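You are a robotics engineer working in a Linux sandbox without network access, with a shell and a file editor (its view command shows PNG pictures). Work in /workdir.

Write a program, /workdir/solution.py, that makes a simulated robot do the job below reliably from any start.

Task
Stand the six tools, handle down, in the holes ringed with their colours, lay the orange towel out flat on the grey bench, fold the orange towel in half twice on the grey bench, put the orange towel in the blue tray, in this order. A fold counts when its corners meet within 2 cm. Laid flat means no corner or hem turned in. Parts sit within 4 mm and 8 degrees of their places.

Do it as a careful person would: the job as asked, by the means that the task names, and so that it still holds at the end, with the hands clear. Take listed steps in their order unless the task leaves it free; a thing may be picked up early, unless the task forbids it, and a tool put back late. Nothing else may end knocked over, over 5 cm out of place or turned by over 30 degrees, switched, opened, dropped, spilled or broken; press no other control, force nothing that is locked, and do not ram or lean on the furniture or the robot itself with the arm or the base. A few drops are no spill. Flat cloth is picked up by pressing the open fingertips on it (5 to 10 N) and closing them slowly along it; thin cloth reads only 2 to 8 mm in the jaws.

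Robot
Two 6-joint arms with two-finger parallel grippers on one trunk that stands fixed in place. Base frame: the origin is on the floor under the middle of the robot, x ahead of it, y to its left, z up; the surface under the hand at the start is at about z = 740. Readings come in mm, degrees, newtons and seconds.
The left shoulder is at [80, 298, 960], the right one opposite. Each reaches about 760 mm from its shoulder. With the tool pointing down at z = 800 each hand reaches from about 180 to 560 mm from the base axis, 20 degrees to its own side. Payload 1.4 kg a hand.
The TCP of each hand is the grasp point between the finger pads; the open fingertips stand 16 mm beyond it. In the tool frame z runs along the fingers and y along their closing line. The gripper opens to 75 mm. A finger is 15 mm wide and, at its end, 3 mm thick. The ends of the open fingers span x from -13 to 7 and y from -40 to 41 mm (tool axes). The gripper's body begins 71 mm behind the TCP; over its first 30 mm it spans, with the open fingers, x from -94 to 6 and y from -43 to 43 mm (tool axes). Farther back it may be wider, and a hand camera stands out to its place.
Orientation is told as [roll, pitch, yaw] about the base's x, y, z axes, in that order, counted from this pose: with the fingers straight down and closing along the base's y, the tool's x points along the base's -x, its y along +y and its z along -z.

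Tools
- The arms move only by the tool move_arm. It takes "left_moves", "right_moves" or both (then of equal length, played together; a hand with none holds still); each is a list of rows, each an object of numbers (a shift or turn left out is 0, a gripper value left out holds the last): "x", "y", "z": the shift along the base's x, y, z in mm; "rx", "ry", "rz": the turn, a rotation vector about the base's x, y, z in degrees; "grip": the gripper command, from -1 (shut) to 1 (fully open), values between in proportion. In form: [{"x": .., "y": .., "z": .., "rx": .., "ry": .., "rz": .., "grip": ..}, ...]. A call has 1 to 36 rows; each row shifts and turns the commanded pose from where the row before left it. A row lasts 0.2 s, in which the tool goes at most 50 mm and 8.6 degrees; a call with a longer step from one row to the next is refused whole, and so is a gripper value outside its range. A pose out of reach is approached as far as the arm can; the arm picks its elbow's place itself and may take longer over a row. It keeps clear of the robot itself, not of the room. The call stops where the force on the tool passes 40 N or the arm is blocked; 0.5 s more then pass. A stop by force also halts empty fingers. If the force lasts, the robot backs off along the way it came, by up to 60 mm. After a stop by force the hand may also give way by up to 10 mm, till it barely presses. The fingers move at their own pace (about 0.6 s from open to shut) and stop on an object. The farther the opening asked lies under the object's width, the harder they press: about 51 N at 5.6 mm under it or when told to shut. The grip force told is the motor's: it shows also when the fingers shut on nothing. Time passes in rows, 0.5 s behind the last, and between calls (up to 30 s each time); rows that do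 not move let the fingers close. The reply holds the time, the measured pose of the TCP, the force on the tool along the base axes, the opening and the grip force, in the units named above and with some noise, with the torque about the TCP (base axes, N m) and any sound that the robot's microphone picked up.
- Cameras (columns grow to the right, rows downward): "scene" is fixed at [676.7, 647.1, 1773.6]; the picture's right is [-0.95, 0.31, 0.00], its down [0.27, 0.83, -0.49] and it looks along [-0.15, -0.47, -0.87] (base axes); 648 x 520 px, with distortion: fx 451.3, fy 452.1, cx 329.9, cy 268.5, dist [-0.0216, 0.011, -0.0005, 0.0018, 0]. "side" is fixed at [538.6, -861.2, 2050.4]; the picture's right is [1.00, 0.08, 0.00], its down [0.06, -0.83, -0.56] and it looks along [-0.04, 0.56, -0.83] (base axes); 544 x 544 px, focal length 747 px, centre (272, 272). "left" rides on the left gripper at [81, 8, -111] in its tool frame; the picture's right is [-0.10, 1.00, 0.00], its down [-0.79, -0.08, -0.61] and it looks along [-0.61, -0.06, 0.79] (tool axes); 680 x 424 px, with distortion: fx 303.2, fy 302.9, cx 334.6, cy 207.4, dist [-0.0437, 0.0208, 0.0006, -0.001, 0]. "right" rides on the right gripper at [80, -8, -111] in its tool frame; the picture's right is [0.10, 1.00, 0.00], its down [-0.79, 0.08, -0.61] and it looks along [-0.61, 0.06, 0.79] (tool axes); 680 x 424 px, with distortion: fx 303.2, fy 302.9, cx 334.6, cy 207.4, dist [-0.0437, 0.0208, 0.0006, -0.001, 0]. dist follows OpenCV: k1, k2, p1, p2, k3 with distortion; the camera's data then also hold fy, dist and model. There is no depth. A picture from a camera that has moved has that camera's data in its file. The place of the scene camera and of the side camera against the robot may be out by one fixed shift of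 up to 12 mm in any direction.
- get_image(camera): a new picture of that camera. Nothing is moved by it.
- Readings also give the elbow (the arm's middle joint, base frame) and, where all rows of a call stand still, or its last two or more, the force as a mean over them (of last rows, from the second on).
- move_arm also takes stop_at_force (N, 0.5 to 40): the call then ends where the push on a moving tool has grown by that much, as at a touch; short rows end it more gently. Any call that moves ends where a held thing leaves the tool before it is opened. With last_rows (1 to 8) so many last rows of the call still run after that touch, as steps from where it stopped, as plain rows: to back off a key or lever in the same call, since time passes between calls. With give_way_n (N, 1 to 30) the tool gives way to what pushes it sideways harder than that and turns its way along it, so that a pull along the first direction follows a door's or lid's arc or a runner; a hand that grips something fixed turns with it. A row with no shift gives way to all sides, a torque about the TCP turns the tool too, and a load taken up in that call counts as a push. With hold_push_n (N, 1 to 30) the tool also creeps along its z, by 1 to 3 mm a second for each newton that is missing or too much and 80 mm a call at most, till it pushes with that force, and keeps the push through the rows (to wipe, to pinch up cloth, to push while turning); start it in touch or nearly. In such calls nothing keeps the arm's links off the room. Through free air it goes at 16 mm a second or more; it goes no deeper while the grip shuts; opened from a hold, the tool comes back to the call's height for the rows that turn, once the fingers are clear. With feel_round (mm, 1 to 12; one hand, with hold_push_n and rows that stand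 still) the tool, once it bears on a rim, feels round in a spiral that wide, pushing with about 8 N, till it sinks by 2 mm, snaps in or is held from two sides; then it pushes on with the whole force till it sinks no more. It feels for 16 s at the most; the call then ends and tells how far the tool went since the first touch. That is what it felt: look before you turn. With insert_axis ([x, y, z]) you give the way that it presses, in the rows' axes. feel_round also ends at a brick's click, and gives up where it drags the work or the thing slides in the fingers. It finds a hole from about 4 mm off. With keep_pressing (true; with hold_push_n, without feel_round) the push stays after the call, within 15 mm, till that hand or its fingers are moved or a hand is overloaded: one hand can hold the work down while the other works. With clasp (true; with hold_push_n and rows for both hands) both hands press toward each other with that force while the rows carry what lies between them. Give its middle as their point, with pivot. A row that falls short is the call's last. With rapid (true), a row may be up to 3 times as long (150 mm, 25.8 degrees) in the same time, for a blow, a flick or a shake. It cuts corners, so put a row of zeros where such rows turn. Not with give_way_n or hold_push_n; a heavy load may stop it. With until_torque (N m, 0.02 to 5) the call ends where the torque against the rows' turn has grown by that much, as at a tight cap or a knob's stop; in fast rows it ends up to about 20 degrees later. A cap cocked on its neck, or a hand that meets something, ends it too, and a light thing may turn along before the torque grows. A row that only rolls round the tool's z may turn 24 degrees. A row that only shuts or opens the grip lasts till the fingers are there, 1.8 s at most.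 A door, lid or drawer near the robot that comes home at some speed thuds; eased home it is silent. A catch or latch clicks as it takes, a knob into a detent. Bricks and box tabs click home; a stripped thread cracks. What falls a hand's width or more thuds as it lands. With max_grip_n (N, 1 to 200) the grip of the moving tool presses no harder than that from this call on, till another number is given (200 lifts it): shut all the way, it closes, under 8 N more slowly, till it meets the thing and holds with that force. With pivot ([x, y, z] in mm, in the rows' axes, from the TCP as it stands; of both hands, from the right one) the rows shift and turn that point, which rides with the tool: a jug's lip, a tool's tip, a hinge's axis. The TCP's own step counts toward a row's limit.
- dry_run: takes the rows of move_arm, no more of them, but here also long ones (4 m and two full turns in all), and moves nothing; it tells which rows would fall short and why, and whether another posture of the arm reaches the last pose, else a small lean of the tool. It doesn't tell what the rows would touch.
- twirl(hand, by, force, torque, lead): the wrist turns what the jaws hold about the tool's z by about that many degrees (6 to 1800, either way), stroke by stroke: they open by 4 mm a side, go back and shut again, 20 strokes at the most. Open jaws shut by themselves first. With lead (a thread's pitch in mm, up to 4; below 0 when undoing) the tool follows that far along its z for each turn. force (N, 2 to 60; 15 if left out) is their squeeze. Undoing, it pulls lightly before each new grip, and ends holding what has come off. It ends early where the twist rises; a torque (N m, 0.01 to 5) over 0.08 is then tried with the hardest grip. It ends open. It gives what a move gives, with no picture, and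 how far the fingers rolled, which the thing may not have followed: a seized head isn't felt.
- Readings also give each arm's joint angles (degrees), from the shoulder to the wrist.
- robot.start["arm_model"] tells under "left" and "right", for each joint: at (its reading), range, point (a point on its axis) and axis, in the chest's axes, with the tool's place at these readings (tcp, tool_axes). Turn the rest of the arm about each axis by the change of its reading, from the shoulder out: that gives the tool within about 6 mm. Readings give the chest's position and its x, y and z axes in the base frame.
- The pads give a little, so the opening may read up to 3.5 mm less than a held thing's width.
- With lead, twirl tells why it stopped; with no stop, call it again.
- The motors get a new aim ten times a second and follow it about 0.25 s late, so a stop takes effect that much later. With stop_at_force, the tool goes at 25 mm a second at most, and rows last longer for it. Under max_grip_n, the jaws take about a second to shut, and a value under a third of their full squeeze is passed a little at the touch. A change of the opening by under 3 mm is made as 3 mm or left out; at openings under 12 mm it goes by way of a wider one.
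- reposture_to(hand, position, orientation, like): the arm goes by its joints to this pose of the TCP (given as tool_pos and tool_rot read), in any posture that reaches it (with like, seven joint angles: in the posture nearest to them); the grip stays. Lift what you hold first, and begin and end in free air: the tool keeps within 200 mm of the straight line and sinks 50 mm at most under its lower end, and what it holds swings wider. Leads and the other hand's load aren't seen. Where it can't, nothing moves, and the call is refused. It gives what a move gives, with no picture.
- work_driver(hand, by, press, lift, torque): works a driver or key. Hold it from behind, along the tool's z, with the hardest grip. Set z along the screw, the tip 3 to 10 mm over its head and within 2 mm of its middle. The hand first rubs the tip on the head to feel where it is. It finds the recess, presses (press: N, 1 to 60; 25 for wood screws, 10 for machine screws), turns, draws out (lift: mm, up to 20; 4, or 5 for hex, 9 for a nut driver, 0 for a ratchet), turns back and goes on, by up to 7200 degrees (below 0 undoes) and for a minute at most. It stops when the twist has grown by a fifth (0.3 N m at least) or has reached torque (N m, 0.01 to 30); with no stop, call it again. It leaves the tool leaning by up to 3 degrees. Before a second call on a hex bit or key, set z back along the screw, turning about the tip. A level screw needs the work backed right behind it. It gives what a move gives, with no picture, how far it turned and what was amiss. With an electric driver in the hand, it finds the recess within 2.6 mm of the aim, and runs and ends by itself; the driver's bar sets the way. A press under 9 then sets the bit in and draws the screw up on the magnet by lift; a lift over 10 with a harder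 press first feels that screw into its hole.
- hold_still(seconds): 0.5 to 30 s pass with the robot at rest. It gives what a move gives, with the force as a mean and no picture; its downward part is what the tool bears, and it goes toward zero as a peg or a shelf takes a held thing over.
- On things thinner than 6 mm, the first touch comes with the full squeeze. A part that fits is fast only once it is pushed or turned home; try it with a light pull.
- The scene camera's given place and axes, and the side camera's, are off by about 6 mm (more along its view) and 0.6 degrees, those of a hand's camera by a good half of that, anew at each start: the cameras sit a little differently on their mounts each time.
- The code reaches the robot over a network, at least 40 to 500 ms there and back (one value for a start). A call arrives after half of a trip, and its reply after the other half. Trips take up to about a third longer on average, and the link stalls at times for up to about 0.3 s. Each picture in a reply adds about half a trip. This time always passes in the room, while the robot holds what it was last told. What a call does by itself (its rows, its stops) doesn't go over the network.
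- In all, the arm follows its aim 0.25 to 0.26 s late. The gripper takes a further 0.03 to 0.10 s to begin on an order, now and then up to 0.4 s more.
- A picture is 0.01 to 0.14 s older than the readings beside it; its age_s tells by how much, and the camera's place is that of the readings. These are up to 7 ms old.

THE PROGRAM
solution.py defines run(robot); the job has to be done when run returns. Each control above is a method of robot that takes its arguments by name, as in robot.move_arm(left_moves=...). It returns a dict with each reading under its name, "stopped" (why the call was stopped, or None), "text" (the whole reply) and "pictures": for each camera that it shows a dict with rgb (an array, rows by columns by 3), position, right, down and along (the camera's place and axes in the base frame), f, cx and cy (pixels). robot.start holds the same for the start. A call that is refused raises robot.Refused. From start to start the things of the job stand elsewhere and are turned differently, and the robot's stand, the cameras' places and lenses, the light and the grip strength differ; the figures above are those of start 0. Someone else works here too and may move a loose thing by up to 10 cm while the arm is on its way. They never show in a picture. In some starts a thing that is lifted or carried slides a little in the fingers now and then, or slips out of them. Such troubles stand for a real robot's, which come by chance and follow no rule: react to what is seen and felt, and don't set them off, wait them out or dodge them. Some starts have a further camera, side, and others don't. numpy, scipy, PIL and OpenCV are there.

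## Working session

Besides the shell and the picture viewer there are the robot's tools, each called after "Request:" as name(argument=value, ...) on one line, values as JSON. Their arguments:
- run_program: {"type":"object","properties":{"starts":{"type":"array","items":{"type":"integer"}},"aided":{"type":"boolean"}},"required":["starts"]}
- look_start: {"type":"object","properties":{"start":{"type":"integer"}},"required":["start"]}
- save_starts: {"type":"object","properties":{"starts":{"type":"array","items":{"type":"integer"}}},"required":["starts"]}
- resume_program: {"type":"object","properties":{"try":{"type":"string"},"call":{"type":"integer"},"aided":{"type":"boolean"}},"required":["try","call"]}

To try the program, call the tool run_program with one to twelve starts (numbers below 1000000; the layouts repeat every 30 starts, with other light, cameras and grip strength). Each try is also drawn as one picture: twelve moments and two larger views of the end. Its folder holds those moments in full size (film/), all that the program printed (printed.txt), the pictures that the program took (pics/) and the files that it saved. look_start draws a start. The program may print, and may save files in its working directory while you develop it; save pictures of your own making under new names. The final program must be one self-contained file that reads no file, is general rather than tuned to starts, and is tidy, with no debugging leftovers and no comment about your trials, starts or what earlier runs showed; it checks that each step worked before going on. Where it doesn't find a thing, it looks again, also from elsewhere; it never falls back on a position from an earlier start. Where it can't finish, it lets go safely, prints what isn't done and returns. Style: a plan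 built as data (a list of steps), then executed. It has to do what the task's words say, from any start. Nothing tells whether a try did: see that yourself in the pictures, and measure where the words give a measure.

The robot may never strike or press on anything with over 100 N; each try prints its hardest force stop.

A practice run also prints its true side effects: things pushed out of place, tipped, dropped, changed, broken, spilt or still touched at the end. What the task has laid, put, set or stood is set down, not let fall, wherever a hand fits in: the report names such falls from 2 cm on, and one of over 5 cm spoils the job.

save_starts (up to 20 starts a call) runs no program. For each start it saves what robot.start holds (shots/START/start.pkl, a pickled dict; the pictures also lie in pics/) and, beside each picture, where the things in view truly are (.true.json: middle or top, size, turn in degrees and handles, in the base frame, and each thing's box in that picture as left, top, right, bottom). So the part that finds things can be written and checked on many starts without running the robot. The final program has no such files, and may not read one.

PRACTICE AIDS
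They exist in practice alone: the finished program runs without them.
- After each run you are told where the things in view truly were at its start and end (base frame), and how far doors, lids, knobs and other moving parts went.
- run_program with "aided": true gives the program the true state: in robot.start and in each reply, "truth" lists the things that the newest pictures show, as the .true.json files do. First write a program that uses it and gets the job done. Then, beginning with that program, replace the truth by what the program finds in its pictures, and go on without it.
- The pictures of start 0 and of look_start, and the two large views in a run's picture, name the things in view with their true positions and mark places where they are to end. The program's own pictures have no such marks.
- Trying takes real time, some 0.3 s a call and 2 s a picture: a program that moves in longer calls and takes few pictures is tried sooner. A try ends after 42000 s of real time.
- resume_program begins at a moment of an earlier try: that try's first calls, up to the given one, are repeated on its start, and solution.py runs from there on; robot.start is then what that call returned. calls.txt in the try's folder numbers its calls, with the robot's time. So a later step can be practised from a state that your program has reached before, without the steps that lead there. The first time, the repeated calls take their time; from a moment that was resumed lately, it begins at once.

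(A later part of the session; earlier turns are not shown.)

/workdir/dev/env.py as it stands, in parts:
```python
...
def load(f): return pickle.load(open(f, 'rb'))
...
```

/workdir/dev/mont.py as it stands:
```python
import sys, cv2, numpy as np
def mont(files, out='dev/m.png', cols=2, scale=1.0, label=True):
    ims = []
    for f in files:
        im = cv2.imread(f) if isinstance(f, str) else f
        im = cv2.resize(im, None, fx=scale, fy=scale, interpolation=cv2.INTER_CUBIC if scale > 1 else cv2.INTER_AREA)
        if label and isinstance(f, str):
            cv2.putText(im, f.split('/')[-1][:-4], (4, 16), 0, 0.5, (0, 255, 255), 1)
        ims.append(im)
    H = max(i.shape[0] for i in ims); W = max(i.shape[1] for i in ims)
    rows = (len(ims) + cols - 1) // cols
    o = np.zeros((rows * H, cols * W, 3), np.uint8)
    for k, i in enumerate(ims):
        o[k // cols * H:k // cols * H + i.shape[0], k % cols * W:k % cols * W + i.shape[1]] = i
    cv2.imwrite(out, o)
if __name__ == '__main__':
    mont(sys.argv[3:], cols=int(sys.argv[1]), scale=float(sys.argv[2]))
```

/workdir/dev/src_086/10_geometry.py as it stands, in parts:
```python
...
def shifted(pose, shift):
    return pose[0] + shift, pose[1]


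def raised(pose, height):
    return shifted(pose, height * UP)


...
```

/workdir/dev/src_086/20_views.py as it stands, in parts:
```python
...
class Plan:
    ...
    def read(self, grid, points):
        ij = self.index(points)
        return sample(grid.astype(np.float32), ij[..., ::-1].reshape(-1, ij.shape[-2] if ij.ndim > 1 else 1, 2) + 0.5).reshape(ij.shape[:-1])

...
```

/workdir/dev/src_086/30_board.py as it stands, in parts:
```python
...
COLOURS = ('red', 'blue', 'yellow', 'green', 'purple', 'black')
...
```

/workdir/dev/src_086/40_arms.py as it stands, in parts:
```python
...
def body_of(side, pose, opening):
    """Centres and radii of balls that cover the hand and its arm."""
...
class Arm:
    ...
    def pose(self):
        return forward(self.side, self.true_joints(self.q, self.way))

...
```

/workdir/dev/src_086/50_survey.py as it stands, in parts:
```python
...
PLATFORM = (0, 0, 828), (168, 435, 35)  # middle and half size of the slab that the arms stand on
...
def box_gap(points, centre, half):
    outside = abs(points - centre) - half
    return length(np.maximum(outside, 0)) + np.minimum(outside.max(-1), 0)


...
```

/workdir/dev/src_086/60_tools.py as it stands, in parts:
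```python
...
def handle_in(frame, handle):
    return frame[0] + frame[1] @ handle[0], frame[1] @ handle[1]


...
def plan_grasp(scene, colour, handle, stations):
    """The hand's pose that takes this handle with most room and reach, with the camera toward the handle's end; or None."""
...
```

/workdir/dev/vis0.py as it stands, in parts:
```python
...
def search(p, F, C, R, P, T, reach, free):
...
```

```bash
cd /workdir; sed -n 172,308p dev/src/50_survey.py; ls runs/086_start227/film; grep -l "robot's body" runs/08[3-6]_*/log.txt | wc -l; grep -c "robot's body" runs/08[3-6]_*/log.txt | grep -v ":0"
```

```text
def viewing_pose(arm, target, distance, yaw, roll=0.0):
    """A hand pose that shows the target in the free upper half of the picture, as nearly from above as the arm allows."""
    for lean in range(0, 70, 4):
        R = hand_axes(yaw, lean, roll)
        pose = target - distance * R @ unit([-0.43, 0, 0.9]) - R @ arm.mount()[0], R
        if arm.slack(pose) > 6 and pose[0][0] > 200 and pose[0][2] > BENCH + 120:
            return pose
    return None


def sight_board(view, board, stand):
    """The camera's pose against the untouched board from this picture alone, with its information matrix, or None."""
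    marks = {c: np.array([end + s * axis for s in np.linspace(8, HANDLE_LENGTH - 8, 8)] + [stand.hole(c) + 10 * along(a) for a in range(0, 360, 60)])
             for c, (end, axis) in board.lying.items() if c != 'black'}
    pose = align_colours(view, chain(undo(board.pose), view.pose), marks)
    for spread, reaches in (((10.0, 1.5), (8, 5, 3) if view.name in SIDES else (4, 3)), ((30.0, 4.0), (3, 2))):
        pose, information, agree, share = fit_camera(view, pose, np.repeat(spread, 3), lambda eye: np.hstack([board.edges(eye), stand.edges(eye)]), reaches)
    LOG('  sight', view.name, agree, share)
    return (pose, information) if agree > 70 and share > 0.7 else None


def calibrate(rig, place, sightings, fingertips):
    """Fits the board's place, the arms' errors and the fixed cameras to all sightings of the board at once."""
    names = list(rig.arms) + list(rig.fixed)
    spreads = [ARM_ERROR_SPREAD if name in rig.arms else np.repeat([6.0, 0.5], 3) for name in names]
    cuts = np.cumsum([3] + [len(s) for s in spreads])[:-1]
    floor = np.diag(np.repeat([0.7, 0.15], 3) ** 2)
    weights = [np.linalg.cholesky(np.linalg.inv(3 * np.linalg.inv(information) + floor)).T for _, _, information in sightings]

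    def misfit(x):
        place, *errors = np.split(x, cuts)
        errors, trial = dict(zip(names, errors)), undo(level_pose(place, place[2]))
        out = [x[3:] / np.concatenate(spreads)]
        for (view, seen, _), weight in zip(sightings, weights):
            e = errors[view.name]
            if view.name in rig.arms:
                arm = rig.arms[view.name]
                pose = chain(trial, arm.camera(forward(arm.side, arm.true_joints(*view.joints, e)), e))
            else:
                pose = chain(trial, nudged(view.pose, e))
            out.append(weight @ np.append(pose[0] - seen[0], turn_of(pose[1] @ seen[1].T)))
        for view, tips in fingertips:
            out.append((view.project(FINGERTIPS, rig.arms[view.name].mount(errors[view.name])) - tips).ravel() / 0.8)
        return np.concatenate(out)

    solved = least_squares(misfit, np.append(place, np.zeros(sum(map(len, spreads)))), loss='soft_l1', f_scale=2.0, max_nfev=25)
    misses = length(solved.fun[len(solved.x) - 3:][:6 * len(sightings)].reshape(-1, 6))
    if misses.max() > 8 and len(sightings) > 6:
        return calibrate(rig, place, [s for s, miss in zip(sightings, misses) if miss < misses.max()], fingertips)
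    place, *errors = np.split(solved.x, cuts)
    return level_pose(place, place[2]), dict(zip(names, errors)), solved.fun


def rest_pose(arm):
    """Raised at its own side, out of the cameras' and the other arm's way."""
    return np.array([260.0, 400.0 * arm.side, 1020.0]), hand_axes(25 * arm.side, 20)


def look_at(rig, arm, target, distance, swerve=0.0):
    """A picture of the target from above by this hand, or None if it is out of the arm's range."""
    poses = (viewing_pose(arm, target, distance, heading(target - arm_base(arm.side)) + swerve - more * arm.side) for more in (0, 45, 90))
    pose = next((pose for pose in poses if pose), None)
    if pose is None:
        return None
    rig.move({arm: [raised(arm.pose, max(pose[0][2] - arm.pose[0][2], 0)), (at_height(pose[0], max(pose[0][2], BENCH + 215)), pose[1])]}, straight=False, rest=4)
    return rig.look(arm.name)


def withdraw(rig):
    """Raises both hands and takes them to their rest."""
    rig.move({arm: [raised(arm.pose, max(BENCH + 215 - arm.pose[0][2], 0))] for arm in rig.arms.values()}, rest=0)
    rig.move({arm: [rest_pose(arm)] for arm in rig.arms.values()}, straight=False, rest=3)


# Looks at the board by each hand: the place along it, the distance, the hand's heading and its roll.
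SURVEY_SHOTS = {'left': ((-20, 330, 0, 0), (20, 260, -45, 10), (60, 250, 30, -12), (-60, 260, 85, 0), (10, 250, 70, -25), (0, 280, 110, 15)),
                'right': ((-20, 430, 55, 0), (30, 380, 25, 20), (0, 380, 95, -10), (-30, 420, 75, 15), (0, 400, 45, -15), (20, 330, 65, 5))}


def locate_board(rig):
    """The rough frame of the board, from the fixed cameras and, if need be, from several places of the left hand."""
    views = [rig.look(name) for name in list(rig.fixed) + ['left']]
    for xy in ((430, 280), (430, 80), (560, 400), None):
        place, yaw, score = max((search_board(view) for view in views), key=lambda found: found[2])
        if score > 0.45 or xy is None and score > 0.3:
            return level_pose(place, yaw), views
        views += [view for view in [xy and look_at(rig, rig.left, at_height(xy, BENCH), 400)] if view]
    raise Failure('the tool board is not in view')


def survey(scene):
    """Finds the board, reads its colours, looks at it from several sides with each hand, and calibrates."""
    rig = scene.rig
    rig.move({arm: [rest_pose(arm)] for arm in rig.arms.values()}, straight=False, openings=dict.fromkeys(rig.arms.values(), FULL_OPENING), rest=3)
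    for attempt in range(3):
        frame, views = locate_board(rig)
        for arm in (rig.right, rig.left):
            for x, distance, yaw, roll in SURVEY_SHOTS[arm.name]:
                pose = viewing_pose(arm, frame[0] + frame[1] @ [x, 0, NOTCH_Z], distance - 25 * attempt, yaw + 7 * attempt, roll)
                if pose is not None:
                    rig.move({arm: [pose]}, straight=False, rest=4)
                    views.append(rig.look(arm.name))
            if arm is rig.right:
                rig.move({arm: [rest_pose(arm)]}, straight=False)
        if learn_from(scene, views) or attempt == 2 and scene.board:
            return
        withdraw(rig)
    raise Failure('the tool board cannot be made out')


def learn_from(scene, views):
    """Reads the colours' order and calibrates; tells whether each hand saw the board often enough."""
    rig = scene.rig
    found = [(view, *search_board(view)) for view in views if view.name == 'left']
    place = np.median([(*xy, yaw) for _, xy, yaw, _ in found], axis=0)
    amounts = sum(score * (length(xy - place[:2]) < 25) * read_colours(view, xy, yaw) for view, xy, yaw, score in found)
    board, stand = Board(level_pose(place, place[2]), assign_colours(amounts[:, :6])), Stand(None, assign_colours(amounts[:, 6:]))
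    sightings = [(view, *seen) for view in views for seen in [sight_board(view, board, stand)] if seen]
    counts = [sum(view.name == name for view, _, _ in sightings) for name in SIDES]
    if counts[0] < 2:
        return False
    fingertips = []
    for arm in rig.arms.values():
        own = [view for view in views if view.name == arm.name]
        tips = find_fingertips(own) if len(own) > 3 else None
        if tips is not None and length(tips - own[0].project(FINGERTIPS, arm.given_mount)).max() < 30:
            fingertips.append((own[0], tips))
    board.pose, errors, fun = calibrate(rig, place, sightings, fingertips)
    stand.pose, scene.board, scene.stand = board.pose, board, stand
    for name, error in errors.items():
        if name in rig.arms:
            rig.arms[name].errors = error
        else:
            rig.fixed[name] = nudged(rig.fixed[name], error)
    LOG('survey', len(views), ''.join(v.name[0] for v, _, _ in sightings), len(fingertips), board.pose[0], board.yaw, 'cost', (fun ** 2).sum(), len(fun), errors)
    return min(counts) >= 3
00_0s.png
01_23s.png
02_70s.png
03_99s.png
04_145s.png
05_189s.png
06_261s.png
07_321s.png
08_421s.png
09_500s.png
10_617s.png
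11_681s.png
2
runs/085_start133/log.txt:11
runs/086_start227/log.txt:11
```

```bash
cd /workdir; ls runs/086_start227/pics | sed -n 1,400p | tr '\n' ' ' | cut -c1-1500; grep -n "^18[0-9]\|^19[0-9]" runs/086_start227/calls.txt | cut -c1-200 | head -20; head -16 runs/086_start227/log.txt | cut -c1-250
```

```text
000_left.json 000_left.png 000_right.json 000_right.png 000_scene.json 000_scene.png 000_side.json 000_side.png 002_scene.json 002_scene.png 003_side.json 003_side.png 004_left.json 004_left.png 007_right.json 007_right.png 009_right.json 009_right.png 012_right.json 012_right.png 014_right.json 014_right.png 017_right.json 017_right.png 021_left.json 021_left.png 023_left.json 023_left.png 026_left.json 026_left.png 028_left.json 028_left.png 031_left.json 031_left.png 035_left.json 035_left.png 048_right.json 048_right.png 049_left.json 049_left.png 052_right.json 052_right.png 053_left.json 053_left.png 058_right.json 058_right.png 059_left.json 059_left.png 065_right.json 065_right.png 066_left.json 066_left.png 074_right.json 074_right.png 078_left.json 078_left.png 087_right.json 087_right.png 088_left.json 088_left.png 092_right.json 092_right.png 093_left.json 093_left.png 101_right.json 101_right.png 104_left.json 104_left.png 114_right.json 114_right.png 115_left.json 115_left.png 118_right.json 118_right.png 119_left.json 119_left.png 126_right.json 126_right.png 127_left.json 127_left.png 134_right.json 134_right.png 137_left.json 137_left.png 149_right.json 149_right.png 150_left.json 150_left.png 155_right.json 155_right.png 156_left.json 156_left.png 161_right.json 161_right.png 162_left.json 162_left.png 169_right.json 169_right.png 173_left.json 173_left.png 188_right.json 188_right.png 190_left.json 190_left.png 195_right.json 195_right.png 196_left.json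 196
180:180 304.4 s move_arm
181:181 305.7 s move_arm
182:182 306.6 s reposture_to
183:183 306.8 s get_image
184:184 308.2 s move_arm
185:185 309.0 s reposture_to
186:186 309.9 s move_arm
187:187 310.8 s reposture_to
188:188 311.8 s move_arm
189:189 312.6 s reposture_to
190:190 313.5 s move_arm
191:191 314.4 s reposture_to
192:192 315.3 s move_arm
193:193 316.2 s reposture_to
194:194 317.1 s move_arm
195:195 317.9 s reposture_to
196:196 319.2 s move_arm
197:197 320.1 s move_arm
198:198 321.1 s move_arm
199:199 322.1 s reposture_to
  45.6 #25   sight scene 262 0.96
  45.6 #25   sight side 236 0.87
  45.6 #25   sight left 201 0.99
  45.6 #25   sight right 216 0.96
  45.6 #25   sight right 235 0.97
  45.6 #25   sight right 233 0.93
  45.6 #25   sight right 202 0.9
  45.6 #25   sight right 225 0.93
  45.6 #25   sight left 239 0.97
  45.6 #25   sight left 202 0.95
  45.6 #25   sight left 173 0.92
  45.6 #25   sight left 211 0.88
  45.6 #25   sight left 222 0.9
  45.6 #25 survey 13 sslrrrrrlllll 2 [357.7 258.9 740. ] -1.57 cost 121.28 124 {'left': array([ 0.3, -0.3,  0.5,  0.4, -1.7,  0.7,  1.8, -2.7,  1.2,  0. , -0. ,  0.2, -0. ]), 'right': array([ 0.3, -0.9,  1.2, -0.5, -1.3,  0.8, -7.9, -3.3,  9.1, -0.1,
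  45.6 #25 checkpoint surveyed
  45.6 #25 STEP stand the green tool in its hole
```

View /workdir/runs/086_start227/film/07_321s.png

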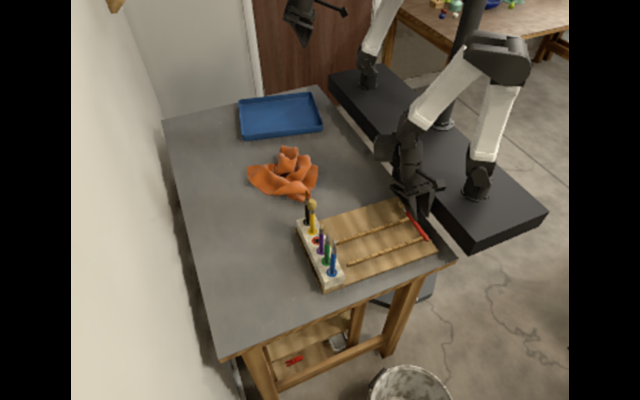

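```bash
cd /workdir; cat dev/p5.py; grep -B3 -A3 "robot's body" runs/085_start133/log.txt | cut -c1-220 | head -60; grep -h "^ *[0-9.]* #[0-9]* survey" runs/08[3-6]_*/log.txt | awk '{print $7,$8,$9,$10,$11,$12}' | sort | head -50
```

```text
from env import *
import re
LOG=lambda *a:None
def plan_grasp2(scene, colour, handle, stations):
    end, axis = handle; arm = scene.rig.left
    level = along(heading(axis))
    points = np.vstack([gripper_points(GRASP_OPENING), gripper_points(2 * HANDLE_RADIUS)])
    best = (-4.0, None)
    for roll in (0, -8, 8, -16, 16, -24, 24, -34, 34):
        tilt = swing_onto(level, axis) @ turn(roll * level)
        R = tilt @ hand_axes(heading(axis), -GRASP_LEAN)
        for station in stations:
            for height in (4, 7, 10, 12):
                pose = end + station * axis + height * tilt @ UP, R
                reach = min(scene.rig.left.slack(raised(pose, up)) for up in (0, 60))
                if reach > 2:
                    room = scene.clearance(pose[0] + points @ R.T, but=colour)
                    c,r=body_of(1,pose,34); wr=(scene.stand.gap(c[:9])-r[:9]).min()
                    merit = min(room, 3.5) + 0.2 * min(reach, 10) - 0.03 * abs(roll) - 0.3 * height + 0.06 * (station - stations[0]) + 0.3*min(wr-8,0)
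                    best = max(best, (merit, pose, room, reach, roll, station, height, wr), key=lambda b: b[0])
    return best
for d in sorted(glob.glob('/workdir/runs/085_start*')):
  L=open(d+'/log.txt').read(); n=re.search(r'#(\d+) checkpoint surveyed',L)[1]
  for order in ((3,4,5,2,1,0),):
    scene,_=load(d+'/cp_%s.pkl'%n); board,stand=scene.board,scene.stand; out=''
    for k in order:
        colour=[c for c in COLOURS if board.notches[c]==k][0]
        handle=handle_in(board.pose,board.lying[colour]); b=plan_grasp2(scene,colour,handle,(50,56,62,68))
        if b[1] is None: out+=' NONE'; continue
        held=handle_in(undo(b[1]),handle); del board.lying[colour]
        pts=gripper_points(LET_GO_OPENING)
        def cl(dp):
            p=stand.placed(upright_pose(held,stand.hole(colour)-dp*UP)); return scene.clearance(p[0]+pts@p[1].T)
        deep=next((dp for dp in range(31,0,-1) if cl(dp)>2.5),0)
        out+=' | n%d h%d room %.1f roll %d st %d ht %d wr %d deep %d'%(k,stand.rings[colour],b[2],b[4],b[5],b[6],b[7],deep); stand.filled.add(colour)
    print(d[-3:],"|".join(out.split("|")[3:5]))
1618.6 #811   candidate [255.4 359.9 764.8] -103.39 0.95 0.87 [286.4 407.2 763.9] [-31.4 -47.9   1. ]
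1618.6 #811   grasp -0.78 1.74 2.41 0 50 10
1628.6 #814   lying [-2.3 -3.1  0.4] [-32.1 -47.5   1.1] 0.8 0.97
1630.2 #815   REPLY {'left hand out of reach, approached as far as the arm can': "row 2 (row 2: the arm would meet the robot's body; short by 6.0 mm and 1.0 degrees)"}
1630.2 #815 TROUBLE refused it found no way there; nothing moved
1632.6 #817   REPLY {'left hand out of reach, approached as far as the arm can': "row 1 (row 1: the arm would meet the robot's body; short by 15.0 mm and 3.0 degrees)"}
1634.3 #819   REPLY {'left hand out of reach, approached as far as the arm can': "row 1 (row 1: the arm would meet the robot's body; short by 15.0 mm and 3.0 degrees)"}
1636.1 #821   REPLY {'left hand out of reach, approached as far as the arm can': "row 1 (row 1: the arm would meet the robot's body; short by 15.0 mm and 3.0 degrees)"}
1637.9 #823   REPLY {'left hand out of reach, approached as far as the arm can': "row 1 (row 1: the arm would meet the robot's body; short by 17.0 mm and 3.0 degrees)"}
1640.0 #825   REPLY {'left hand out of reach, approached as far as the arm can': "row 3 (row 3: the arm would meet the robot's body; short by 10.0 mm and 2.0 degrees)"}
1640.0 #825 TROUBLE refused it found no way there; nothing moved
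1644.9 #829   REPLY {'left hand out of reach, approached as far as the arm can': "row 1 (row 1: the arm would meet the robot's body; short by 7.0 mm and 2.0 degrees)"}
1646.7 #831   REPLY {'left hand out of reach, approached as far as the arm can': "row 1 (row 1: the arm would meet the robot's body; short by 6.0 mm and 2.0 degrees)"}
1647.6 #832   settled 7.39 [0.8 5.8 4.6]
1650.8 #834   REPLY {'left hand out of reach, approached as far as the arm can': "row 1 (row 1: the arm would meet the robot's body; short by 9.0 mm and 3.0 degrees)"}
1650.8 #834 TROUBLE refused it found no way there; nothing moved
1651.9 #835   REPLY {'left hand out of reach, approached as far as the arm can': "row 1 (row 1: the arm would meet the robot's body; short by 20.0 mm and 3.0 degrees)"}
1651.9 #835 TROUBLE refused it found no way there; nothing moved
1653.8 #837   REPLY {'left hand out of reach, approached as far as the arm can': "row 1 (row 1: the arm would meet the robot's body; short by 20.0 mm and 1.0 degrees)"}
1653.8 #837 TROUBLE refused it found no way there; nothing moved
1662.8 #841    anchor Stand right 80 0.7 [-2.1  4.8 -0.4]
1662.8 #841    anchor Stand left 93 0.85 [-1.8 -5.6  1.1]
[357.7 258.9 740. ] -1.57 cost
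[358.4 260.3 740. ] -1.38 cost
[371.2 240.7 740. ] -3.11 cost
[371.6 239.5 740. ] -3.26 cost
[372.8 239.4 740. ] -3.42 cost
[383.8 253.9 740. ] -7.82 cost
[384.5 253.4 740. ] -7.78 cost
[389. 264.9 740. ] 1.83 cost
[390.4 263.3 740. ] 1.74 cost
[390.4 263.3 740. ] 1.77 cost
[391.8 281.4 740. ] 2.24 cost
[392. 301.5 740. ] 2.4 cost
[392.2 302.5 740. ] 2.42 cost
[392.5 265.9 740. ] -1.88 cost
[392.6 278.7 740. ] 1.98 cost
[392.6 280.3 740. ] 2.02 cost
[393.4 263.1 740. ] -2.13 cost
[422.3 310.6 740. ] -13.14 cost
[422.5 309.7 740. ] -13.35 cost
[422.6 310.3 740. ] -13.25 cost
[422.9 309.6 740. ] -13.19 cost
[425. 249.6 740. ] -4.9 cost
[425.2 250. 740. ] -4.9 cost
[426.5 344.1 740. ] 3.76 cost
[426.6 342.3 740. ] 3.69 cost
[426.7 344.2 740. ] 3.75 cost
[429.4 250.9 740. ] -19.81 cost
[430.9 251.3 740. ] -19.92 cost
[436.9 276.4 740. ] 9.04 cost
[437.3 277.1 740. ] 9.19 cost
[451.6 276.5 740. ] -5.97 cost
[451.6 276.8 740. ] -5.93 cost
[466.8 313.8 740. ] -5.98 cost
[467. 313.6 740. ] -6.1 cost
[467.2 343.3 740. ] 3.07 cost
[467.3 343.2 740. ] 3.04 cost
[467.4 315. 740. ] -5.93 cost
[484.8 228.9 740. ] -8.84 cost
[484.8 229.1 740. ] -8.87 cost
[486.3 254.8 740. ] 5.96 cost
[487.2 255.8 740. ] 6.01 cost
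[495.5 273.3 740. ] -1.04 cost
[496.1 275.3 740. ] -1.05 cost
[496.3 275.3 740. ] -1.06 cost
[499.1 260. 740. ] 19.98 cost
[499.3 258.4 740. ] 19.85 cost
[522.6 224.5 740. ] 5.93 cost
[522.6 225.3 740. ] 5.97 cost
```

```bash
cd /workdir/dev; cat > q2.py <<'E'
from env import *
import re
LOG=lambda *a:None
def pg(pose, op=34):
    c,r=body_of(1,pose,op); g=box_gap(c,*PLATFORM)-r
    k=g[9:].argmin()
    return round(g[:9].min(),1), round(g[9:].min(),1), ((c[9:][k]-pose[0])@pose[1]).round()
scene,_=load('/workdir/runs/086_start227/cp_179.pkl')
h=handle_in(scene.board.pose,scene.board.lying['red']); g=plan_grasp(scene,'red',h,(50,56,62,68))
print(g[0], pg(g), pg(raised(g,25)), pg(raised(g,55)), pg(shifted(g,np.array([7.3,-5.1,36.5]))))
for d in sorted(glob.glob('/workdir/runs/08[3-6]_start*')):
    L=open(d+'/log.txt').read(); m=re.search(r'#(\d+) checkpoint surveyed',L)
    if not m: continue
    scene,_=load(d+'/cp_%s.pkl'%m[1]); board=scene.board
    if board.pose[0][0]>400: continue
    colour=[c for c in COLOURS if board.notches[c]==0][0]
    board.lying={colour:board.lying[colour]}
    g=plan_grasp(scene,colour,handle_in(board.pose,board.lying[colour]),(50,56,62,68))
    print(d[-12:], g[0].round(), [pg(raised(g,u))[:2] for u in (0,25,55)], L.count("robot's body"))
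E
python3 q2.py; grep -n "withdraw\|look_at" src/*.py | wc -l
```

```text
  grasp 4.66 4.94 18.43 0 56 4
[205.4 286.3 775.6] (np.float64(19.2), np.float64(-9.4), array([-97., -44., -70.])) (np.float64(41.0), np.float64(-9.4), array([-97., -44., -70.])) (np.float64(68.9), np.float64(-8.3), array([-96., -43., -62.])) (np.float64(54.5), np.float64(-2.1), array([-97., -44., -70.]))
  grasp 4.66 4.94 19.33 0 56 4
083_start123 [239. 297. 774.] [(np.float64(33.6), np.float64(11.8)), (np.float64(51.8), np.float64(11.8)), (np.float64(76.9), np.float64(12.0))] 0
  grasp 4.66 4.94 23.2 0 56 4
083_start125 [223. 272. 774.] [(np.float64(27.8), np.float64(4.9)), (np.float64(47.1), np.float64(4.9)), (np.float64(73.3), np.float64(4.9))] 0
  grasp 4.66 4.94 25.96 0 56 4
083_start132 [240. 283. 774.] [(np.float64(47.7), np.float64(28.5)), (np.float64(63.5), np.float64(28.8)), (np.float64(86.3), np.float64(31.5))] 0
  grasp 4.66 4.94 24.53 0 56 4
083_start134 [242. 298. 774.] [(np.float64(49.8), np.float64(30.8)), (np.float64(65.3), np.float64(31.0)), (np.float64(87.9), np.float64(34.0))] 0
14Traceback (most recent call last):
  File "/workdir/dev/q2.py", line 17, in <module>
    board.lying={colour:board.lying[colour]}
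                        ~~~~~~~~~~~^^^^^^^^
KeyError: 'red'
```

```bash
cd /workdir; grep -n -B7 -A6 "the towel is not in view" runs/086_start21[023]/log.txt | grep -v "carry\|travel" | cut -c1-260 | head -70
```

```text
runs/086_start210/log.txt-509-1116.5 #580   stretch 470 462.31 3.9 [-6.2 -0.1 -4.2] 3.9 [3.7 1.7 1.1] | [[519,-7,846],[523,170,1036],[561,-134,846],[541,-303,1038]] 0.22
runs/086_start210/log.txt-511-1119.1 #581   hang 3.9 3.9 | [[572,-7,822],[580,162,1022],[641,-138,833],[603,-297,1033]] 0.21
runs/086_start210/log.txt-513-1121.7 #582   thrown 2.6 7 [ 99.6 198.2 117.1] [  97.1 -252.5  117. ] | [[416,-15,744],[349,161,860],[415,-172,749],[367,-299,858]] 0.3
runs/086_start210/log.txt:515:1124.3 #587 TROUBLE the towel is not in view | [[395,49,744],[272,233,819],[413,-102,749],[296,-224,816]] 0.37 
runs/086_start210/log.txt-519-1136.7 #595    tray rs [ 510.5 -382.6] 0.35 [176. 296. 248. 320.] 0.99
runs/086_start210/log.txt-520-1136.7 #595 workplace [272. -51.] 126.04 -142.87 moved [   1.2 -113.8   -1.9] ([511.0, -383.0, 755.0], -90.0)
runs/086_start210/log.txt-521-1136.7 #595   slab [[258, 178], [243, -216], [416, -253], [369, 177]] [177. 395. 111. 434.] 0.6 lack [ 0.9 20.1 93.7 46.7] creased 12092.0 | [[395,60,744],[335,97,803],[414,-97,749],[309,-234,743]] 0.36
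--
runs/086_start212/log.txt-233- 625.8 #371   stretch 470 461.36 4.3 [ 5.1 -3.1  2.7] 2.5 [4.8 1.6 2.3] | [[512,160,1034],[498,-5,835],[490,-310,1032],[475,-41,989]] 0.21
runs/086_start212/log.txt-235- 628.7 #372   hang 4.3 2.5 | [[570,153,1029],[575,-6,823],[549,-307,1029],[527,-45,965]] 0.2
runs/086_start212/log.txt-237- 631.2 #373   thrown 2.5 7 [ 98.2 200.9 119.8] [  95.4 -253.   120. ] | [[339,162,857],[370,6,743],[313,-297,860],[302,-37,790]] 0.25
runs/086_start212/log.txt:239: 633.4 #378 TROUBLE the towel is not in view | [[264,218,811],[371,35,743],[246,-233,815],[225,20,755]] 0.31 
runs/086_start212/log.txt-243- 644.5 #386    tray rs [ 511.8 -394.9] -0.53 [248. 296. 240. 336.] 0.91
runs/086_start212/log.txt-244- 644.5 #386 workplace [245. -33.] 144.04 -271.99 moved [ 0.1 -0.5  0.1] ([507.0, -406.0, 755.0], -92.0)
runs/086_start212/log.txt-245- 644.5 #386   slab [[263, 145], [95, -160], [317, -228], [363, 133]] [232. 349. 101. 365.] 0.46 lack [ 0.8 34.4  6.6 15.2] creased 13528.0 | [[289,63,791],[371,36,743],[284,-225,743],[223,27,754]] 0.32
--
runs/086_start213/log.txt-223- 653.3 #329   stretch 470 446.29 4.7 [ 4.9 -4.7  2.5] 3.1 [ 0.6  2.9 -1.6] | [[548,70,906],[507,150,999],[484,-191,832],[522,-303,1042]] 0.26
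runs/086_start213/log.txt-225- 656.0 #330   hang 4.3 3.1 | [[629,72,896],[569,137,988],[561,-203,815],[581,-298,1040]] 0.29
runs/086_start213/log.txt-227- 658.9 #331   thrown 2.9 7 [103.8 188.2 119.6] [ 100.6 -243.1  116.6] | [[396,48,743],[320,140,828],[383,-204,743],[354,-297,861]] 0.28
runs/086_start213/log.txt:229: 661.7 #336 TROUBLE the towel is not in view | [[388,133,748],[250,230,789],[369,-134,743],[283,-212,816]] 0.39 
runs/086_start213/log.txt-233- 675.9 #344    tray rs [ 557.4 -374.3] 0.4 [216. 296. 232. 328.] 0.98
runs/086_start213/log.txt-234- 675.9 #344 workplace [245.  -56.8] 120.16 -245.0 moved [ 2.8 -5.3  1.9] ([566.0, -381.0, 755.0], -90.0)
runs/086_start213/log.txt-235- 675.9 #344   slab [[197, 162], [181, -209], [355, -277], [361, 143]] [187. 373. 166. 421.] 0.57 lack [ 3.2  5.5 94.7  2.4] creased 12832.0 | [[381,132,743],[317,98,761],[384,-136,743],[271,-239,743]] 0.43
```

```bash
cd /workdir; awk '$1>1225 && $1<1320' runs/086_start218/log.txt | cut -c1-250; echo; awk '$1>2060 && $1<2130' runs/086_start226/log.txt | cut -c1-250
```

```text
1225.9 #663   low [-2.6 -2.4  7.9] [-2.3  0.   1.3]
1229.3 #664   shut [ 2.8 -5.1  1.8] [6.7 2.4 2.1] 6.1 | [[345,-236,750],[575,-146,760],[573,-155,743],[334,-251,743]] 0.49
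1229.3 #664    carry {'r': '74/8/26/81'}
1230.5 #665    travel 70 0 78.02 96.02
1234.7 #666    carry {'r': '42/6/17/131 11/4/8/137 -19/10/16/166 -49/15/20/183 -50/24/11/190 -50/40/13/193'}
1241.2 #667    carry {'r': '-50/48/12/193'}
1243.5 #668   hang 74.9 4.2 | [[328,-82,1062],[390,-145,1198],[337,-166,903],[460,-139,818]] 0.15
1243.5 #668    carry {'r': '-50/47/8/191 -50/55/17/188 -50/64/28/189 -50/64/32/190 -50/48/15/185 -50/40/24/191 -50/24/15/188 -50/15/13/187'}
1246.0 #669   thrown 2.5 9 [176.3 -44.2 290.6] | [[467,-76,867],[400,-129,995],[421,-201,744],[537,-76,747]] 0.19
1246.0 #669    carry {'r': '-50/10/16/192 -50/5/18/174 -50/0/20/114'}
1248.7 #670    travel 70 0 141.5 159.5
1253.5 #674   trail [ 273.9 -253.3  935.6] [534. -88. 740.] -133.75 0.8 308.18 | [[200,-241,767],[245,-260,905],[419,-206,743],[538,-78,747]] 0.34
1253.5 #674    travel 70 0 82.99 100.99
1258.5 #676   tip left [534. -88. 740.] -133.75 0.8 seen [540. -80. 740.] -133.78 0.17 | [[195,-238,768],[245,-260,905],[419,-206,743],[538,-78,747]] 0.34
1262.9 #679   low [-0.6 -1.7  5.9] [-0.8  0.7  0.8]
1266.3 #680   shut [ 1.3 -1.4  3.7] [ 1.6 -1.4  3.6] 5.1 | [[198,-234,767],[245,-260,905],[419,-206,743],[523,-97,748]] 0.34
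1266.3 #680    carry {'l': '-43/33/25/76'}
1267.8 #681    carry {'l': '-28/22/18/115 -14/19/31/97 0/15/23/90 0/24/21/101 0/32/7/132', 'r': '-33/1/20/141 -16/0/15/162 0/0/6/167 0/15/15/177 0/24/9/171'}
1272.5 #682    carry {'l': '0/32/17/121', 'r': '0/24/9/171'}
1274.2 #683   stretch 380 374.01 4.8 [ 5.3 -2.9  3.3] 4.2 [3.2 0.3 1.1] | [[397,-245,874],[513,-328,1013],[573,-45,812],[508,73,1042]] 0.38
1274.2 #683    carry {'l': '0/32/23/115', 'r': '0/24/9/170'}
1276.1 #684   stretch 470 442.83 4.8 [ 5.5 -4.7  3.4] 4.2 [ 1.1  2.1 -0.1] | [[437,-228,885],[515,-365,1020],[554,-64,846],[509,103,1042]] 0.35
1276.1 #684    carry {'l': '0/40/22/111', 'r': '0/32/12/161'}
1278.6 #685   hang 4.8 4.2 | [[498,-233,861],[576,-357,1009],[628,-55,829],[567,93,1036]] 0.35
1278.6 #685    carry {'l': '0/32/27/89 0/24/23/78 0/15/21/73 0/0/7/71 0/0/19/61 0/0/30/79', 'r': '0/24/15/170 0/15/13/174 0/7/13/176 0/0/14/157 0/0/24/125 0/0/35/90'}
1281.4 #686   thrown 2.8 7 [103.8 185.4 123.5] [ 100.5 -233.9  122.2] | [[226,-221,743],[333,-348,834],[447,-35,751],[345,99,867]] 0.37
1281.4 #686    carry {'l': '0/0/40/88 0/0/39/63', 'r': '0/0/42/68 0/0/39/71'}
1284.4 #691   flaps right [([452, 68], 0.03), ([446, 64], 0.8)] | [[191,-120,665],[260,-243,791],[457,64,750],[272,209,820]] 0.59
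1284.4 #691    carry {'r': '0/1/42/72 0/0/38/38'}
1288.3 #693    carry {'r': '-1/0/32/109'}
1290.1 #694    travel 70 0 20.67 38.67
1295.3 #696 TROUBLE the towel is not in view | [[125,331,520],[150,199,375],[192,29,671],[272,210,820]] 0.18 
1295.3 #696    travel 70 0 21.06 39.06
1300.9 #697    carry {'l': '0/0/42/87 0/0/30/94 0/8/20/124 0/7/26/65'}
1306.7 #699    carry {'l': '-1/14/26/147'}
1308.3 #700    travel 70 0 110.4 128.4
1313.4 #705    tray rs [ 477.8 -409. ] 0.27 [ 16. 216. 256. 320.] 1.0
1313.4 #705 workplace [245.  -86.2] 90.78 -175.31 moved [   0.3 -104.6    4. ] ([479.0, -413.0, 755.0], -90.0)
1313.4 #705 UNFLAT open 0.21 top 117.0 pairs [130. 154. 117. 154.  50. 189.] by height [[0, 0, 7], [-115, -103, 19], [-152, 22, 49], [-164, -94, 88]] tray ([479.0, -413.0, 755.0], -90.0)

2062.0 #981   thrown 2.8 9 [174.4 -44.5 292.8] | [[504,-128,788],[439,-66,1033],[444,-77,747],[555,54,743]] 0.2
2062.0 #981    carry {'r': '-50/15/20/190 -50/7/19/193 -50/0/19/137'}
2064.7 #982    travel 70 0 141.32 159.32
2069.6 #986   trail [ 295.2 -190.6  928.6] [562.  50. 740.] -130.99 0.8 359.3 | [[456,-222,743],[287,-193,928],[432,-83,757],[555,54,743]] 0.42
2069.6 #986    travel 70 0 71.28 89.28
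2074.9 #988   tip left [562.  50. 740.] -130.99 0.8 seen [576.  40. 740.] -153.24 0.21 | [[456,-222,743],[286,-194,928],[432,-83,757],[555,54,743]] 0.42
2081.2 #992   low [ 3.1 -2.2 10.6] [-6.3  3.   1.4]
2084.7 #993   shut [ 4.  -1.6  5.4] [ 5.8 -2.5  5.1] 4.3 | [[454,-223,743],[286,-194,928],[432,-83,756],[554,54,760]] 0.43
2084.7 #993    carry {'l': '-63/28/35/77'}
2086.0 #994    carry {'l': '-31/14/26/106 0/7/10/122 0/24/22/138 0/32/13/152', 'r': '-24/0/14/164 0/7/13/168 0/15/7/163 0/32/20/174'}
2090.9 #995    carry {'l': '0/32/21/147', 'r': '0/32/21/176'}
2093.1 #996   stretch 470 458.77 4.3 [ 6.  -2.7  2.9] 4.6 [6.3 2.1 3. ] | [[578,-149,838],[533,-281,1039],[518,62,865],[509,185,1038]] 0.29
2093.1 #996    carry {'l': '0/40/17/110', 'r': '0/40/25/169'}
2095.6 #997   hang 4.3 4.6 | [[637,-158,830],[591,-277,1034],[575,64,848],[570,176,1030]] 0.29
2095.6 #997    carry {'l': '0/32/26/118 0/24/22/127 0/15/21/140 0/0/7/113 0/0/20/125 0/0/31/108', 'r': '0/31/26/175 0/24/23/178 0/7/7/166 0/0/8/157 0/0/20/125 0/0/31/90'}
2098.3 #998   thrown 2.7 7 [100.  199.4 121.2] [  99.6 -251.5  121.1] | [[479,-115,743],[362,-275,862],[325,72,743],[345,181,878]] 0.39
2098.3 #998    carry {'l': '0/0/45/61', 'r': '0/0/44/45'}
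2100.6 #1003   flaps left [([424, -22], 0.12), ([414, -136], 0.06), ([418, -12], 0.8)] | [[481,-86,743],[287,-229,818],[335,96,743],[269,221,833]] 0.57
2100.6 #1003    carry {'l': '0/0/40/89 0/0/52/47'}
2105.9 #1005    carry {'l': '-1/0/29/130'}
2107.8 #1006    travel 70 0 0.0 14.73
2112.7 #1008 TROUBLE the towel is not in view | [[276,-83,649],[286,-231,818],[227,-208,450],[267,-234,341]] 0.14 
2112.7 #1008    travel 70 0 0.0 17.57
2118.2 #1009    carry {'r': '0/0/40/64 0/0/31/119 0/0/15/126 0/0/25/67'}
2123.8 #1011    carry {'r': '0/7/21/156'}
2125.7 #1012    travel 70 0 119.74 137.74
```

```bash
cd /workdir/dev; ls -t ../runs/086_start226/*.pkl | sort | tail -30 | tr '\n' ' '; cat > q1.py <<'E'
from env import *
ims=[]
for run in ('226','218'):
    f=sorted(glob.glob('/workdir/runs/086_start%s/d*_tips.pkl'%run))[-1]
    g=sorted(glob.glob('/workdir/runs/086_start%s/d*_tip.pkl'%run))[-1]
    print(f,g)
    vs=load(f)[:3]+load(g)
    ims+=[cv2.resize(v.rgb[...,::-1],(680,480)) for v in vs]
mont(ims,'/workdir/dev/m.png',4,0.7)
E
python3 q1.py
```

```text
../runs/086_start226/d105_tip.pkl ../runs/086_start226/d106_trail.pkl ../runs/086_start226/d107_tip.pkl ../runs/086_start226/d108_tips.pkl ../runs/086_start226/d109_tip.pkl ../runs/086_start226/d110_over.pkl ../runs/086_start226/d111_after.pkl ../runs/086_start226/d112_over.pkl ../runs/086_start226/d113_after.pkl ../runs/086_start226/d114_over.pkl ../runs/086_start226/d115_after.pkl ../runs/086_start226/d116_over.pkl ../runs/086_start226/d117_after.pkl ../runs/086_start226/d118_over.pkl ../runs/086_start226/d119_after.pkl ../runs/086_start226/d120_over.pkl ../runs/086_start226/d121_after.pkl ../runs/086_start226/d122_over.pkl ../runs/086_start226/d123_after.pkl ../runs/086_start226/d124_over.pkl ../runs/086_start226/d125_after.pkl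 ../runs/086_start226/d126_over.pkl ../runs/086_start226/d127_after.pkl ../runs/086_start226/d128_over.pkl ../runs/086_start226/d129_after.pkl ../runs/086_start226/d130_over.pkl ../runs/086_start226/d131_after.pkl ../runs/086_start226/d132_over.pkl ../runs/086_start226/d133_after.pkl ../runs/086_start226/d134_wall.pkl /workdir/runs/086_start226/d108_tips.pkl /workdir/runs/086_start226/d109_tip.pkl
/workdir/runs/086_start218/d078_tips.pkl /workdir/runs/086_start218/d079_tip.pkl
```

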